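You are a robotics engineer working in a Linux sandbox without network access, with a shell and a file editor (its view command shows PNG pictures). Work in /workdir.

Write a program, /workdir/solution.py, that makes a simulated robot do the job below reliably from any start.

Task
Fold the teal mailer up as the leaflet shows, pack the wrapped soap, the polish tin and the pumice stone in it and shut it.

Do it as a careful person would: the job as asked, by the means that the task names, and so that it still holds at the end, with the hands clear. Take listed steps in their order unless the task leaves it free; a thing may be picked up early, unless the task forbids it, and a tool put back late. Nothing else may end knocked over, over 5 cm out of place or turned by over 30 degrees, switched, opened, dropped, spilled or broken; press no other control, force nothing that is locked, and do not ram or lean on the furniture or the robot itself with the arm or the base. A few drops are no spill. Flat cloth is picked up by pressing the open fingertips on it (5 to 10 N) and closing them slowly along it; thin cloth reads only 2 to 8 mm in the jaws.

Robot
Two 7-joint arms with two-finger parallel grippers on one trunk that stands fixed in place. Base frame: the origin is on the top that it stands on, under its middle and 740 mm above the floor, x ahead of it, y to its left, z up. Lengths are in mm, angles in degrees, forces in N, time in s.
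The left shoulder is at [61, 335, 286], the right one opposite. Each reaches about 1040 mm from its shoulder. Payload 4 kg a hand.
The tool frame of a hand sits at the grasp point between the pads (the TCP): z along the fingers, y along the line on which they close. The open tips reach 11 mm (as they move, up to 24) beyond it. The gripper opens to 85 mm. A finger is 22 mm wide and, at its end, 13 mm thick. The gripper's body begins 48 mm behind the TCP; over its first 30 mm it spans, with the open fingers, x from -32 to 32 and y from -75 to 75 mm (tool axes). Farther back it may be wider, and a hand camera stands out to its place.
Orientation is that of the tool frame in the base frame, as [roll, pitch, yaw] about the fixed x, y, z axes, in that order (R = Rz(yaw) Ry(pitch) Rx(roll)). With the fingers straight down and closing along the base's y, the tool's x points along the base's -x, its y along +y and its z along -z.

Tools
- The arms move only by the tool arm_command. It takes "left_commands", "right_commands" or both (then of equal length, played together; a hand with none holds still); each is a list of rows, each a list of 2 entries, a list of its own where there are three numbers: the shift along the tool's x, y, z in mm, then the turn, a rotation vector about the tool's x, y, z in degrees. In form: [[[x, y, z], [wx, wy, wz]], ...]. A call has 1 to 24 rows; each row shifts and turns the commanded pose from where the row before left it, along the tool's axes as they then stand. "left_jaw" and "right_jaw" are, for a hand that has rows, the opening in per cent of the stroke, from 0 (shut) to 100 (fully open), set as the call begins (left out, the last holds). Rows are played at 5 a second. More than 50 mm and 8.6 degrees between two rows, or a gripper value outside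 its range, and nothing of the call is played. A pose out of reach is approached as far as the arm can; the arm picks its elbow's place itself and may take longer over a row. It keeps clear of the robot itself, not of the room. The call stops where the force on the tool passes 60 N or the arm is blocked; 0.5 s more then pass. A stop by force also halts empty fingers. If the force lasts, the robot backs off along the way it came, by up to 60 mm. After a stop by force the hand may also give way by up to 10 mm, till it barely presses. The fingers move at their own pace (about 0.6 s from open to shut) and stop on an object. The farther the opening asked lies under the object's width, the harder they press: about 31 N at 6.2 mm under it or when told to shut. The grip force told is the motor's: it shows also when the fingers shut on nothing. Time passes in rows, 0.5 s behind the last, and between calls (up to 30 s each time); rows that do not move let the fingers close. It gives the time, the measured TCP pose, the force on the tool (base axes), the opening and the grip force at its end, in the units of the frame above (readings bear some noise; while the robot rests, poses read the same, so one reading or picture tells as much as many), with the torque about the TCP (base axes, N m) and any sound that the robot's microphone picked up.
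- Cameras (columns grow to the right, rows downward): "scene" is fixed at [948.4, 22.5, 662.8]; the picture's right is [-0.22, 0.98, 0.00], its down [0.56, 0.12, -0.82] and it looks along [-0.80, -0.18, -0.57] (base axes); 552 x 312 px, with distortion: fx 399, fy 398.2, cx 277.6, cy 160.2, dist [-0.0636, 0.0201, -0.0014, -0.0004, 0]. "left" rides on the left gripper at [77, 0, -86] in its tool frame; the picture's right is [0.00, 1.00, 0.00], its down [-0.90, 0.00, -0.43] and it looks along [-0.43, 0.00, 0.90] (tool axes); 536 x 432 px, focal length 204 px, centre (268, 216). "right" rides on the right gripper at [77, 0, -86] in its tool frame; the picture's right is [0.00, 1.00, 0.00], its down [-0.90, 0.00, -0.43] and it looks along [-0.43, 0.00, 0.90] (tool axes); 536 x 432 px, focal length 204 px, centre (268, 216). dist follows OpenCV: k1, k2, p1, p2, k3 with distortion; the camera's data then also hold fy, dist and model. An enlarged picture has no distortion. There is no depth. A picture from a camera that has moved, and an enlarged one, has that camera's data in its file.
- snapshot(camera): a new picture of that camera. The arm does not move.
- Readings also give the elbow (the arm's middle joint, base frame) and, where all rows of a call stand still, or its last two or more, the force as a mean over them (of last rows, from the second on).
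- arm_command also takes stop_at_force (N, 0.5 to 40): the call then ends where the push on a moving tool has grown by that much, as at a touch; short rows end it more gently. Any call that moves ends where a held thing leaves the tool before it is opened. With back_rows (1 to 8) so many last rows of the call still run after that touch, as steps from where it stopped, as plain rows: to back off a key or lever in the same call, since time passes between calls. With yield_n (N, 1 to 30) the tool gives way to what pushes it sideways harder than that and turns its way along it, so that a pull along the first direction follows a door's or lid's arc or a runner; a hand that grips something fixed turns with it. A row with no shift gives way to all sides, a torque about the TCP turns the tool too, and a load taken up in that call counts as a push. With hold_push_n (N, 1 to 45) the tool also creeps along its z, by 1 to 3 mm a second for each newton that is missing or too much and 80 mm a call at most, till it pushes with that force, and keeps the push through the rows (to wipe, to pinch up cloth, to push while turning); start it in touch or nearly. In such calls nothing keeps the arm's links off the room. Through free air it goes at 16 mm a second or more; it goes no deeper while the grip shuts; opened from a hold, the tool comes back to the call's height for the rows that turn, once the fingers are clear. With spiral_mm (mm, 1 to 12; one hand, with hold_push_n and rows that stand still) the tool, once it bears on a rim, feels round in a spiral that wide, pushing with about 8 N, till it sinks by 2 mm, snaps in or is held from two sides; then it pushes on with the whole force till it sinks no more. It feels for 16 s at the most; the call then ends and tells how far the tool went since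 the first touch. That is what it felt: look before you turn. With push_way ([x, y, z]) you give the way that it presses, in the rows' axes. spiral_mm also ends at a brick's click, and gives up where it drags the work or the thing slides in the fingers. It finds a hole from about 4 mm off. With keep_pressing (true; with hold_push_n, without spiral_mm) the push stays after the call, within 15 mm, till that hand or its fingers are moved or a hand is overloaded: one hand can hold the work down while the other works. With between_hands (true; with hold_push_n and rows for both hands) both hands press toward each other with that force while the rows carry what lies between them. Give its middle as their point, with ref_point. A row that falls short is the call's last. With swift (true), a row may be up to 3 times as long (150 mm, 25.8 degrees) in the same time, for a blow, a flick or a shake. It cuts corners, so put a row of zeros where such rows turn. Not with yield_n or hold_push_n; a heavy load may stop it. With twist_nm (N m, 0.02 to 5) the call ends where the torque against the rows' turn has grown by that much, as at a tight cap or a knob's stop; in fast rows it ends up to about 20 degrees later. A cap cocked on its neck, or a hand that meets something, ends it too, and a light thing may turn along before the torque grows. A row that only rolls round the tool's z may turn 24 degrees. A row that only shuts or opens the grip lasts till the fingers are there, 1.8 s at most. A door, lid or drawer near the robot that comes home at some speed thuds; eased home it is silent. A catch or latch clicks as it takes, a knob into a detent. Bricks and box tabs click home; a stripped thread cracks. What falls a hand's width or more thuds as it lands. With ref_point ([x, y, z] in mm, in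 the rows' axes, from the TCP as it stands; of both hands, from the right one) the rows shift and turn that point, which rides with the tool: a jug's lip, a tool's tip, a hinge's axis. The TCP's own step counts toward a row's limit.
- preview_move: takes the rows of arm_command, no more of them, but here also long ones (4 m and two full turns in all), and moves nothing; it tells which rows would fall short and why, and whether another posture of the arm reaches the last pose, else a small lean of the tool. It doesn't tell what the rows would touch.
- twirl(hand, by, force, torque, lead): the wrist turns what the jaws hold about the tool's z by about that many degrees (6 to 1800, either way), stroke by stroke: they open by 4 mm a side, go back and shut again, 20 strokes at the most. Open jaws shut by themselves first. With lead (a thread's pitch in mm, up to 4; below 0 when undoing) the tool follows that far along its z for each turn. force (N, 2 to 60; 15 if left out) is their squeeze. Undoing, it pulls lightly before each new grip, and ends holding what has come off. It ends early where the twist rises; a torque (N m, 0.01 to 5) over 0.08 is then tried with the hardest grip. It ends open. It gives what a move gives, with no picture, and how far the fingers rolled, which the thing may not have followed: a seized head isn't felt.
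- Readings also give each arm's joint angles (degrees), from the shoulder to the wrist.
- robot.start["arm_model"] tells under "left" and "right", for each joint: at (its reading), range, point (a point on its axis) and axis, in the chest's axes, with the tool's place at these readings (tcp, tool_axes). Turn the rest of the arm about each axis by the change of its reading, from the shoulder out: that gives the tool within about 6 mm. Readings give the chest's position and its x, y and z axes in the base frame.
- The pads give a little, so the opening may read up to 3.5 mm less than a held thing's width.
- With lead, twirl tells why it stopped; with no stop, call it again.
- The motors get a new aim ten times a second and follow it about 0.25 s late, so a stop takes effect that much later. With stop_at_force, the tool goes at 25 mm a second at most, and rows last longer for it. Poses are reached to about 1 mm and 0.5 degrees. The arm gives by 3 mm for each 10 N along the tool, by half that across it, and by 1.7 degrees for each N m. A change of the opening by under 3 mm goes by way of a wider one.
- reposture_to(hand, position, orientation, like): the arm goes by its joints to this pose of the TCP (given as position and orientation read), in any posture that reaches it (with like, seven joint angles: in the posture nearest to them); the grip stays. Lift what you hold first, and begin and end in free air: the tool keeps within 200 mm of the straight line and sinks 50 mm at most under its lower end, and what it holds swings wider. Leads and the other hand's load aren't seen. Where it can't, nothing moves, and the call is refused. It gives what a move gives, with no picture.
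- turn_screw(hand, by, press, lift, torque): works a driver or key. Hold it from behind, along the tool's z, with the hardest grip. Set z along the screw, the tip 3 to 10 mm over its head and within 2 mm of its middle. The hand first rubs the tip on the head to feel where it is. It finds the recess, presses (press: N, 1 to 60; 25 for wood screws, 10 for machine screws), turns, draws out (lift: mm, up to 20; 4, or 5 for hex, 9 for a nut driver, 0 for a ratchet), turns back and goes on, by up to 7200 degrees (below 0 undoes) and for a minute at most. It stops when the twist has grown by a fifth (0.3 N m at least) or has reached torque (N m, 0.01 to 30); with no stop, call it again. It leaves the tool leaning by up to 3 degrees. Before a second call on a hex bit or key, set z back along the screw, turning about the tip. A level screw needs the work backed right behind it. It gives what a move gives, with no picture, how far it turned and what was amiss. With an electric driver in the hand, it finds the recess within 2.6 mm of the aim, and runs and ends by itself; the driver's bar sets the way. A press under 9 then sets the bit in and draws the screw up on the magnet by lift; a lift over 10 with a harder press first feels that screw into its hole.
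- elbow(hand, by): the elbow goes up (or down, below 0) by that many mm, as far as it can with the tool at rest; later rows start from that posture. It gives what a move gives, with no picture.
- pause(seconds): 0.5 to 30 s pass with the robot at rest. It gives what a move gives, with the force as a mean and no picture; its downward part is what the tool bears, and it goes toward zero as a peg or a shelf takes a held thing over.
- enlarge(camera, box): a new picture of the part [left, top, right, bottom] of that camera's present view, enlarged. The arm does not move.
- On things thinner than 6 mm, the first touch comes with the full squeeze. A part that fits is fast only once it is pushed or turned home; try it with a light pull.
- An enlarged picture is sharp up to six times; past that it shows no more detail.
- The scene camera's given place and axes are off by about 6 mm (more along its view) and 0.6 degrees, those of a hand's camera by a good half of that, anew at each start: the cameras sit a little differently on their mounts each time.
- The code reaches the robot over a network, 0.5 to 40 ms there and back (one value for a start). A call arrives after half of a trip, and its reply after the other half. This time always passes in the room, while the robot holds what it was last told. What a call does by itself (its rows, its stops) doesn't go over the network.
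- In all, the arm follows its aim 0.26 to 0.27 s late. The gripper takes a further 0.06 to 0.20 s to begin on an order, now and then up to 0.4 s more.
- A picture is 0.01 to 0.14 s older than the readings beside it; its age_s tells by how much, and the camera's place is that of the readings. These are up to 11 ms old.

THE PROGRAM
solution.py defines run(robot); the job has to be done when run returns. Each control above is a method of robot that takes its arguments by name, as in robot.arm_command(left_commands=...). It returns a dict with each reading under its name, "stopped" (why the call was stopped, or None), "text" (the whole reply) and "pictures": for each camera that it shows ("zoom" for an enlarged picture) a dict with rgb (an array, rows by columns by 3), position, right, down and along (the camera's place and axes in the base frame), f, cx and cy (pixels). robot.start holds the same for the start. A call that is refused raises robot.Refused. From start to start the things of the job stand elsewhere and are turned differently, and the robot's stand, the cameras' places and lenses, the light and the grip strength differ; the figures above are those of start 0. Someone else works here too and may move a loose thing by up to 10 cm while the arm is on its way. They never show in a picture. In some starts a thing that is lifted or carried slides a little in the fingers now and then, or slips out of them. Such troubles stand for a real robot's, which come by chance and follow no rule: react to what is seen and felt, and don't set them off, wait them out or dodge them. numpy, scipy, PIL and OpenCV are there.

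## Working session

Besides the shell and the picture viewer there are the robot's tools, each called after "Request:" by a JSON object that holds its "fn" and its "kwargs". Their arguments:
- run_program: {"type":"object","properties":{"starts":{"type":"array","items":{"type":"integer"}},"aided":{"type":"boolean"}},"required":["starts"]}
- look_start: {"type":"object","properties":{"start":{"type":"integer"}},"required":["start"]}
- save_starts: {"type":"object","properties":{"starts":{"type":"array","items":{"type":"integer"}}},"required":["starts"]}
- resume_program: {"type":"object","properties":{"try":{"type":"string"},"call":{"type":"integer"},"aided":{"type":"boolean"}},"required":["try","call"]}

Start 0 reads:
time: 0.0
left_position: [446.7, 109.7, 327.7]
left_orientation: [180.0, 0.0, 180.0]
left_ft_force: [0.0, -0.5, 0.4]
left_moment: [0.01, 0.0, -0.03]
left_width: 85.1
left_grasp_force: 0.1
left_joint angles: [12.6, 20.7, -25.2, 79.2, 8.7, 81.9, 142.5]
left_elbow: [205.8, 305.1, 682.9]
right_position: [498.8, -335.4, 244.3]
right_orientation: [-180.0, 0.0, -180.0]
right_ft_force: [-0.9, -0.6, 0.2]
right_moment: [-0.05, 0.0, 0.01]
right_width: 85.4
right_grasp_force: 0.1
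right_joint angles: [35.8, 27.4, 55.1, 93.8, -23.5, 71.3, -156.0]
right_elbow: [225.8, -219.0, 657.6]
chest position: [-0.3, 0.5, 285.6]
chest axes: [[1.0, 0.0005, 0.0], [-0.0005, 1.0, 0.0], [0.0, 0.0, 1.0]]
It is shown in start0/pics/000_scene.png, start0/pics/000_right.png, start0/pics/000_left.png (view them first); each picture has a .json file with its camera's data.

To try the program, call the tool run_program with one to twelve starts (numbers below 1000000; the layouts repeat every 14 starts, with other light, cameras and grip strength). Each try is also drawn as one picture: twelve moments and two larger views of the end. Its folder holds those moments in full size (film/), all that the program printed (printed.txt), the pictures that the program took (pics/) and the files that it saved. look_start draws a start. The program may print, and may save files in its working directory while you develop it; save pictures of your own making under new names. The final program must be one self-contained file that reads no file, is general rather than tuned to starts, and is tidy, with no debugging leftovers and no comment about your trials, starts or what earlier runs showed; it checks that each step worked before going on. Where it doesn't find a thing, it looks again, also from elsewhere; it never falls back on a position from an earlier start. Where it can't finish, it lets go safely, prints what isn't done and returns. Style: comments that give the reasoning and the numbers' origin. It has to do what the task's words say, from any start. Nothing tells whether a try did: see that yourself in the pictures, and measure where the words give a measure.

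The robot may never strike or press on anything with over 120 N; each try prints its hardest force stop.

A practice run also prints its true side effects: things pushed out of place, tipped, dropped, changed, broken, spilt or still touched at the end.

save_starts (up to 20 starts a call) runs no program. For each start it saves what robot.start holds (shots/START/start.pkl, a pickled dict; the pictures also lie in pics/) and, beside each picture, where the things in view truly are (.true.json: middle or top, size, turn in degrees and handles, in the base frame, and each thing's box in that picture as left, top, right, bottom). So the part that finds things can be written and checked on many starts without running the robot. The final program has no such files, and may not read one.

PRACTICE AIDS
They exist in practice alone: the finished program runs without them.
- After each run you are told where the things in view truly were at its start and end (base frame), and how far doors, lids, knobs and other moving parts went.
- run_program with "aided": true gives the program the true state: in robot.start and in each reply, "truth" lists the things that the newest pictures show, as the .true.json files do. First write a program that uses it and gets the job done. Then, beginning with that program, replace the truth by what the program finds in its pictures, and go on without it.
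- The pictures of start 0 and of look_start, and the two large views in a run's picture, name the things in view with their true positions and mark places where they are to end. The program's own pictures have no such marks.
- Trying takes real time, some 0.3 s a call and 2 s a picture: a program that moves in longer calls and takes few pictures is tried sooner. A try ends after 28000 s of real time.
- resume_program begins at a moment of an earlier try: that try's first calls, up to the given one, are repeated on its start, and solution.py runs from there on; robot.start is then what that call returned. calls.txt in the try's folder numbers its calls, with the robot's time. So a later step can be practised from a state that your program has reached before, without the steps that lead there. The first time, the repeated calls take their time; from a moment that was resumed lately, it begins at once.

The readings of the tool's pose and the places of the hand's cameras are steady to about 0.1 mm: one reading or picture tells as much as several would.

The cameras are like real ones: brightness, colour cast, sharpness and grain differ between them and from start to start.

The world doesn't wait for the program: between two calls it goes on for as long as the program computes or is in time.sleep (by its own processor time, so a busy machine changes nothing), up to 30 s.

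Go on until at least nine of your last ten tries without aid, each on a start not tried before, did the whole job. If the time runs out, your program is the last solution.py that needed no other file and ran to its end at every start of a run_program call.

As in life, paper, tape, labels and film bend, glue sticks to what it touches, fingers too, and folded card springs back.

```bash
cd /workdir; ls -laR . | head -50; cat start0/pics/*.json; nproc; free -g; python3 -V
```

```text
.:
total 16
drwxr-xr-x  4 agent agent 4096 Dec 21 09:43 .
drwxr-xr-x 22 root  root  4096 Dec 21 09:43 ..
drwxr-xr-x  2 agent agent 4096 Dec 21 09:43 pics
drwxr-xr-x  3 agent agent 4096 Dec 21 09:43 start0

./pics:
total 8
drwxr-xr-x 2 agent agent 4096 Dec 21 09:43 .
drwxr-xr-x 4 agent agent 4096 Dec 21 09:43 ..

./start0:
total 12
drwxr-xr-x 3 agent agent 4096 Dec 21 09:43 .
drwxr-xr-x 4 agent agent 4096 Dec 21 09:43 ..
drwxr-xr-x 2 agent agent 4096 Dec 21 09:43 pics

./start0/pics:
total 888
drwxr-xr-x 2 agent agent   4096 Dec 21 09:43 .
drwxr-xr-x 3 agent agent   4096 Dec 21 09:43 ..
-rw-r--r-- 1 agent agent    190 Jan  1  1970 000_left.json
-rw-r--r-- 1 agent agent 337081 Jan  1  1970 000_left.png
-rw-r--r-- 1 agent agent    193 Jan  1  1970 000_right.json
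-rw-r--r-- 1 agent agent 289960 Jan  1  1970 000_right.png
-rw-r--r-- 1 agent agent    274 Jan  1  1970 000_scene.json
-rw-r--r-- 1 agent agent 255150 Jan  1  1970 000_scene.png
{"position": [370.2, 110.5, 414.5], "right": [-0.0, 1.0, 0.0005], "down": [0.9022, -0.0002, 0.4312], "along": [0.4312, 0.0004, -0.9022], "f": 203.8, "cx": 268.0, "cy": 216.0, "age_s": 0.071}{"position": [421.3, -335.9, 330.4], "right": [-0.0004, 1.0, 0.0005], "down": [0.9022, 0.0001, 0.4314], "along": [0.4314, 0.0006, -0.9022], "f": 203.8, "cx": 268.0, "cy": 216.0, "age_s": 0.099}{"position": [948.4, 22.5, 662.8], "right": [-0.2169, 0.9762, 0.0], "down": [0.5612, 0.1247, -0.8182], "along": [-0.7987, -0.1775, -0.5749], "f": 399.0, "cx": 277.6, "cy": 160.2, "fy": 398.2, "dist": [-0.0636, 0.0201, -0.0014, -0.0004, 0], "model": "radial", "age_s": 0.095}2
               total        used        free      shared  buff/cache   available
Mem:               3           0           3           0           0           3
Swap:              0           0           0
Python 3.13.15
```

View /workdir/start0/pics/000_scene.png

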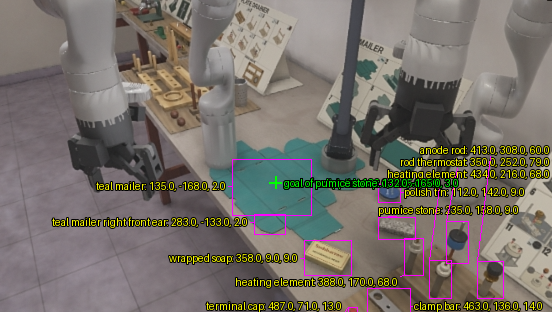

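View /workdir/start0/pics/000_right.png

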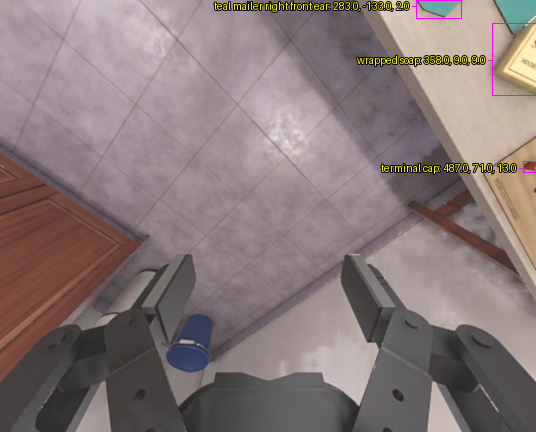

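View /workdir/start0/pics/000_left.png

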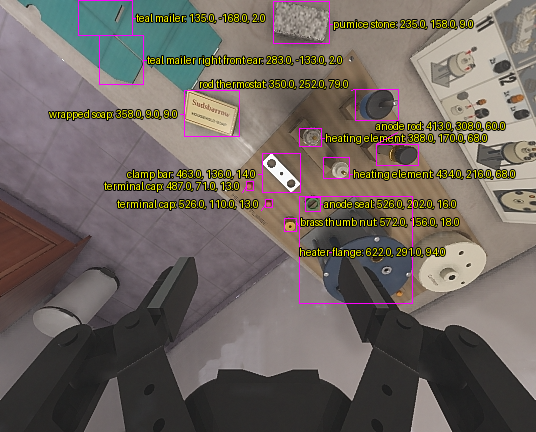

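Request:
{"fn": "save_starts", "kwargs": {"starts": [0,1,2,3,4,5,6,7,8,9,10,11,12,13]}}

```text
shots/0: start.pkl, pics/000_scene.true.json, pics/000_right.true.json, pics/000_left.true.json
shots/1: start.pkl, pics/000_scene.true.json, pics/000_right.true.json, pics/000_left.true.json
shots/2: start.pkl, pics/000_scene.true.json, pics/000_right.true.json, pics/000_left.true.json
shots/3: start.pkl, pics/000_scene.true.json, pics/000_right.true.json, pics/000_left.true.json
shots/4: start.pkl, pics/000_scene.true.json, pics/000_right.true.json, pics/000_left.true.json
shots/5: start.pkl, pics/000_scene.true.json, pics/000_right.true.json, pics/000_left.true.json
shots/6: start.pkl, pics/000_scene.true.json, pics/000_right.true.json, pics/000_left.true.json
shots/7: start.pkl, pics/000_scene.true.json, pics/000_right.true.json, pics/000_left.true.json
shots/8: start.pkl, pics/000_scene.true.json, pics/000_right.true.json, pics/000_left.true.json
shots/9: start.pkl, pics/000_scene.true.json, pics/000_right.true.json, pics/000_left.true.json
shots/10: start.pkl, pics/000_scene.true.json, pics/000_right.true.json, pics/000_left.true.json
shots/11: start.pkl, pics/000_scene.true.json, pics/000_right.true.json, pics/000_left.true.json
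shots/12: start.pkl, pics/000_scene.true.json, pics/000_right.true.json, pics/000_left.true.json
shots/13: start.pkl, pics/000_scene.true.json, pics/000_right.true.json, pics/000_left.true.json
```

Request:
{"fn": "look_start", "kwargs": {"start": 1}}

```text
time: 0.0
left_position: [382.1, 430.3, 316.1]
left_orientation: [180.0, 0.1, 180.0]
left_ft_force: [0.1, -0.8, 0.9]
left_moment: [0.0, 0.01, 0.01]
left_width: 85.0
left_grasp_force: 0.1
left_joint angles: [54.0, 14.1, 88.4, 101.9, -14.4, 77.9, -142.6]
left_elbow: [133.8, 250.1, 692.7]
right_position: [376.3, 10.0, 236.6]
right_orientation: [-180.0, 0.0, -180.0]
right_ft_force: [-0.2, -0.4, -0.1]
right_moment: [0.0, 0.0, 0.01]
right_width: 85.0
right_grasp_force: 0.0
right_joint angles: [45.1, 24.6, -2.7, 88.3, 1.2, 67.1, 131.9]
right_elbow: [189.2, -211.4, 667.8]
chest position: [0.2, -0.0, 285.8]
chest axes: [[1.0, -0.0002, 0.0], [0.0002, 1.0, 0.0], [0.0, 0.0, 1.0]]
head pan, tilt: [15.0, 63.3]
pictures: runs/002_start1/pics/000_scene.png, runs/002_start1/pics/000_right.png, runs/002_start1/pics/000_left.png
```

```bash
cd /workdir; cat shots/0/pics/000_scene.true.json; echo; python3 -c "
import pickle
d=pickle.load(open('shots/0/start.pkl','rb'))
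for k,v in d.items():
    if k!='pictures': print(k,':',v)
print({k:{a:(b if a!='rgb' else b.shape) for a,b in v.items()} for k,v in d['pictures'].items()})
"
python3 -c "
from PIL import Image
W,H=552,312
im=Image.new('RGB',(W*3,H*5))
for i in range(14):
    a=Image.open(f'shots/{i}/pics/000_scene.png'); print(a.size)
    im.paste(a,((i%3)*W,(i//3)*H))
im.save('pics/all_scene.png')
"
```

```text
{"time_s": 0.0, "things": [{"name": "teal mailer", "centre": [135.0, -168.0, 2.0], "size": [206.0, 113.0, 3.0], "yaw": 48.0, "tilt": 0, "foot_top_z": [0.0, 3.0], "box": [232, 159, 311, 215]}, {"name": "wrapped soap", "centre": [358.0, 9.0, 9.0], "size": [88.0, 50.0, 18.0], "yaw": 72.0, "tilt": 0, "foot_top_z": [0.0, 18.0], "box": [304, 240, 351, 275]}, {"name": "teal mailer inside", "top": [132.0, -165.0, 3.0], "size": [162.0, 86.0], "yaw": 48.0}, {"name": "polish tin", "centre": [112.0, 142.0, 9.0], "size": [54.0, 54.0, 18.0], "yaw": 180.0, "tilt": 0, "foot_top_z": [0.0, 18.0], "box": [378, 184, 400, 202]}, {"name": "pumice stone", "centre": [235.0, 158.0, 9.0], "size": [80.0, 36.0, 18.0], "yaw": 82.0, "tilt": 0, "foot_top_z": [0.0, 18.0], "box": [378, 217, 415, 239]}, {"name": "heating element", "centre": [388.0, 170.0, 68.0], "size": [24.0, 24.0, 128.0], "yaw": 45.0, "tilt": 0, "foot_top_z": [4.0, 132.0], "box": [404, 238, 423, 275]}, {"name": "heating element", "centre": [434.0, 216.0, 68.0], "size": [24.0, 24.0, 128.0], "yaw": 45.0, "tilt": 0, "foot_top_z": [4.0, 132.0], "box": [429, 260, 451, 298]}, {"name": "rod thermostat", "centre": [350.0, 252.0, 79.0], "size": [34.0, 34.0, 150.0], "yaw": 45.0, "tilt": 0, "foot_top_z": [4.0, 154.0], "box": [446, 221, 468, 263]}, {"name": "clamp bar", "centre": [463.0, 136.0, 14.0], "size": [84.0, 26.0, 4.0], "yaw": 45.0, "tilt": 0, "foot_top_z":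 [12.0, 16.0], "box": [367, 288, 410, 323]}, {"name": "terminal cap", "centre": [487.0, 71.0, 13.0], "size": [13.0, 13.0, 17.0], "yaw": 45.0, "tilt": 0, "foot_top_z": [4.0, 21.0], "box": [348, 307, 357, 318]}, {"name": "terminal cap", "centre": [526.0, 110.0, 13.0], "size": [13.0, 13.0, 17.0], "yaw": 45.0, "tilt": 0, "foot_top_z": [4.0, 21.0]}, {"name": "anode rod", "centre": [413.0, 308.0, 60.0], "size": [26.0, 26.0, 112.0], "yaw": 45.0, "tilt": 0, "foot_top_z": [4.0, 116.0], "box": [477, 261, 503, 298]}, {"name": "brass thumb nut", "centre": [572.0, 156.0, 18.0], "size": [24.0, 24.0, 27.0], "yaw": 45.0, "tilt": 0, "foot_top_z": [4.0, 31.0]}, {"name": "anode seal", "centre": [526.0, 202.0, 16.0], "size": [29.0, 29.0, 7.0], "yaw": 45.0, "tilt": 0, "foot_top_z": [12.0, 19.0]}, {"name": "heater flange", "centre": [622.0, 291.0, 94.0], "size": [160.0, 160.0, 180.0], "yaw": 45.0, "tilt": 0, "foot_top_z": [4.0, 184.0]}, {"name": "teal mailer right front ear", "centre": [283.0, -133.0, 2.0], "handles": [[293.0, -116.0, 2.0]], "moves": "turns", "axis": [0.74, -0.67, 0.0], "pivot": [267.0, -153.0, 2.0], "now": -0.0, "shut_open": [90.0, 0.0], "box": [254, 214, 285, 234]}]}
stopped : None
text : time: 0.0
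left_position: [446.7, 109.7, 327.7]
left_orientation: [180.0, 0.0, 180.0]
left_ft_force: [0.0, -0.5, 0.4]
left_moment: [0.01, 0.0, -0.03]
left_width: 85.1
left_grasp_force: 0.1
left_joint angles: [12.6, 20.7, -25.2, 79.2, 8.7, 81.9, 142.5]
left_elbow: [205.8, 305.1, 682.9]
right_position: [498.8, -335.4, 244.3]
right_orientation: [-180.0, 0.0, -180.0]
right_ft_force: [-0.9, -0.6, 0.2]
right_moment: [-0.05, 0.0, 0.01]
right_width: 85.4
right_grasp_force: 0.1
right_joint angles: [35.8, 27.4, 55.1, 93.8, -23.5, 71.3, -156.0]
right_elbow: [225.8, -219.0, 657.6]
chest position: [-0.3, 0.5, 285.6]
chest axes: [[1.0, 0.0005, 0.0], [-0.0005, 1.0, 0.0], [0.0, 0.0, 1.0]]
time : 0.0
left_position : [446.7, 109.7, 327.7]
left_orientation : [180.0, 0.0, 180.0]
left_ft_force : [0.0, -0.5, 0.4]
left_moment : [0.01, 0.0, -0.03]
left_width : 85.1
left_grasp_force : 0.1
left_joint angles : [12.6, 20.7, -25.2, 79.2, 8.7, 81.9, 142.5]
left_elbow : [205.8, 305.1, 682.9]
right_position : [498.8, -335.4, 244.3]
right_orientation : [-180.0, 0.0, -180.0]
right_ft_force : [-0.9, -0.6, 0.2]
right_moment : [-0.05, 0.0, 0.01]
right_width : 85.4
right_grasp_force : 0.1
right_joint angles : [35.8, 27.4, 55.1, 93.8, -23.5, 71.3, -156.0]
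right_elbow : [225.8, -219.0, 657.6]
chest position : [-0.3, 0.5, 285.6]
chest axes : [[1.0, 0.0005, 0.0], [-0.0005, 1.0, 0.0], [0.0, 0.0, 1.0]]
arm_model : {'left': {'at': [12.61, 20.72, -25.15, 79.25, 8.74, 81.94, 142.48], 'range': [[-175.0, 175.0], [-126.0, 126.0], [-175.0, 175.0], [2.0, 145.0], [-175.0, 175.0], [-117.0, 117.0], [-175.0, 175.0]], 'point': [[60.0, 330.0, -128.3], [61.2, 335.2, 0.0], [135.2, 325.2, 196.8], [204.1, 303.9, 394.5], [364.0, 173.0, 366.3], [447.1, 109.0, 351.4], [447.0, 108.8, 184.0]], 'axis': [[0.0, 0.0, -1.0], [0.2182, 0.9759, 0.0], [0.3453, -0.0772, 0.9353], [0.5855, 0.7966, -0.1504], [0.785, -0.6034, -0.1401], [0.6094, 0.7928, 0.0], [0.0001, 0.0, -1.0]], 'slides': [False, False, False, False, False, False, False], 'tcp': [447.0, 108.8, 41.9], 'tool_axes': [[-1.0, 0.0005, -0.0001], [0.0005, 1.0, 0.0], [0.0001, 0.0, -1.0]]}, 'right': {'at': [35.78, 27.36, 55.13, 93.79, -23.47, 71.27, -155.98], 'range': [[-175.0, 175.0], [-126.0, 126.0], [-175.0, 175.0], [2.0, 145.0], [-175.0, 175.0], [-117.0, 117.0], [-175.0, 175.0]], 'point': [[60.0, -330.0, -128.3], [63.1, -334.4, 0.0], [145.3, -283.0, 186.9], [225.4, -220.8, 371.3], [407.3, -295.5, 302.0], [499.0, -336.2, 268.0], [499.1, -336.1, 100.6]], 'axis': [[0.0, 0.0, 1.0], [-0.5846, 0.8113, 0.0], [-0.3729, -0.2687, -0.8881], [0.2569, 0.8898, -0.3771], [-0.865, 0.3858, 0.321], [0.4074, 0.9133, 0.0001], [-0.0002, 0.0, 1.0]], 'slides': [False, False, False, False, False, False, False], 'tcp': [499.2, -336.1, -41.5], 'tool_axes': [[-1.0, 0.0003, -0.0002], [0.0003, 1.0, 0.0], [0.0002, 0.0, -1.0]]}}
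{'scene': {'position': array([948.4,  22.5, 662.8]), 'right': array([-0.2169,  0.9762,  0.    ]), 'down': array([ 0.5612,  0.1247, -0.8182]), 'along': array([-0.7987, -0.1775, -0.5749]), 'f': 399.0, 'cx': 277.6, 'cy': 160.2, 'fy': 398.2, 'dist': array([-0.0636,  0.0201, -0.0014, -0.0004,  0.    ]), 'model': 'radial', 'age_s': 0.095, 'rgb': (312, 552, 3)}, 'right': {'position': array([ 421.3, -335.9,  330.4]), 'right': array([-4.e-04,  1.e+00,  5.e-04]), 'down': array([9.022e-01, 1.000e-04, 4.314e-01]), 'along': array([ 4.314e-01,  6.000e-04, -9.022e-01]), 'f': 203.8, 'cx': 268.0, 'cy': 216.0, 'age_s': 0.099, 'rgb': (432, 536, 3)}, 'left': {'position': array([370.2, 110.5, 414.5]), 'right': array([-0.e+00,  1.e+00,  5.e-04]), 'down': array([ 9.022e-01, -2.000e-04,  4.312e-01]), 'along': array([ 4.312e-01,  4.000e-04, -9.022e-01]), 'f': 203.8, 'cx': 268.0, 'cy': 216.0, 'age_s': 0.071, 'rgb': (432, 536, 3)}}
(552, 312)
(552, 312)
(552, 312)
(552, 312)
(552, 312)
(552, 312)
(552, 312)
(552, 312)
(552, 312)
(552, 312)
(552, 312)
(552, 312)
(552, 312)
(552, 312)
```

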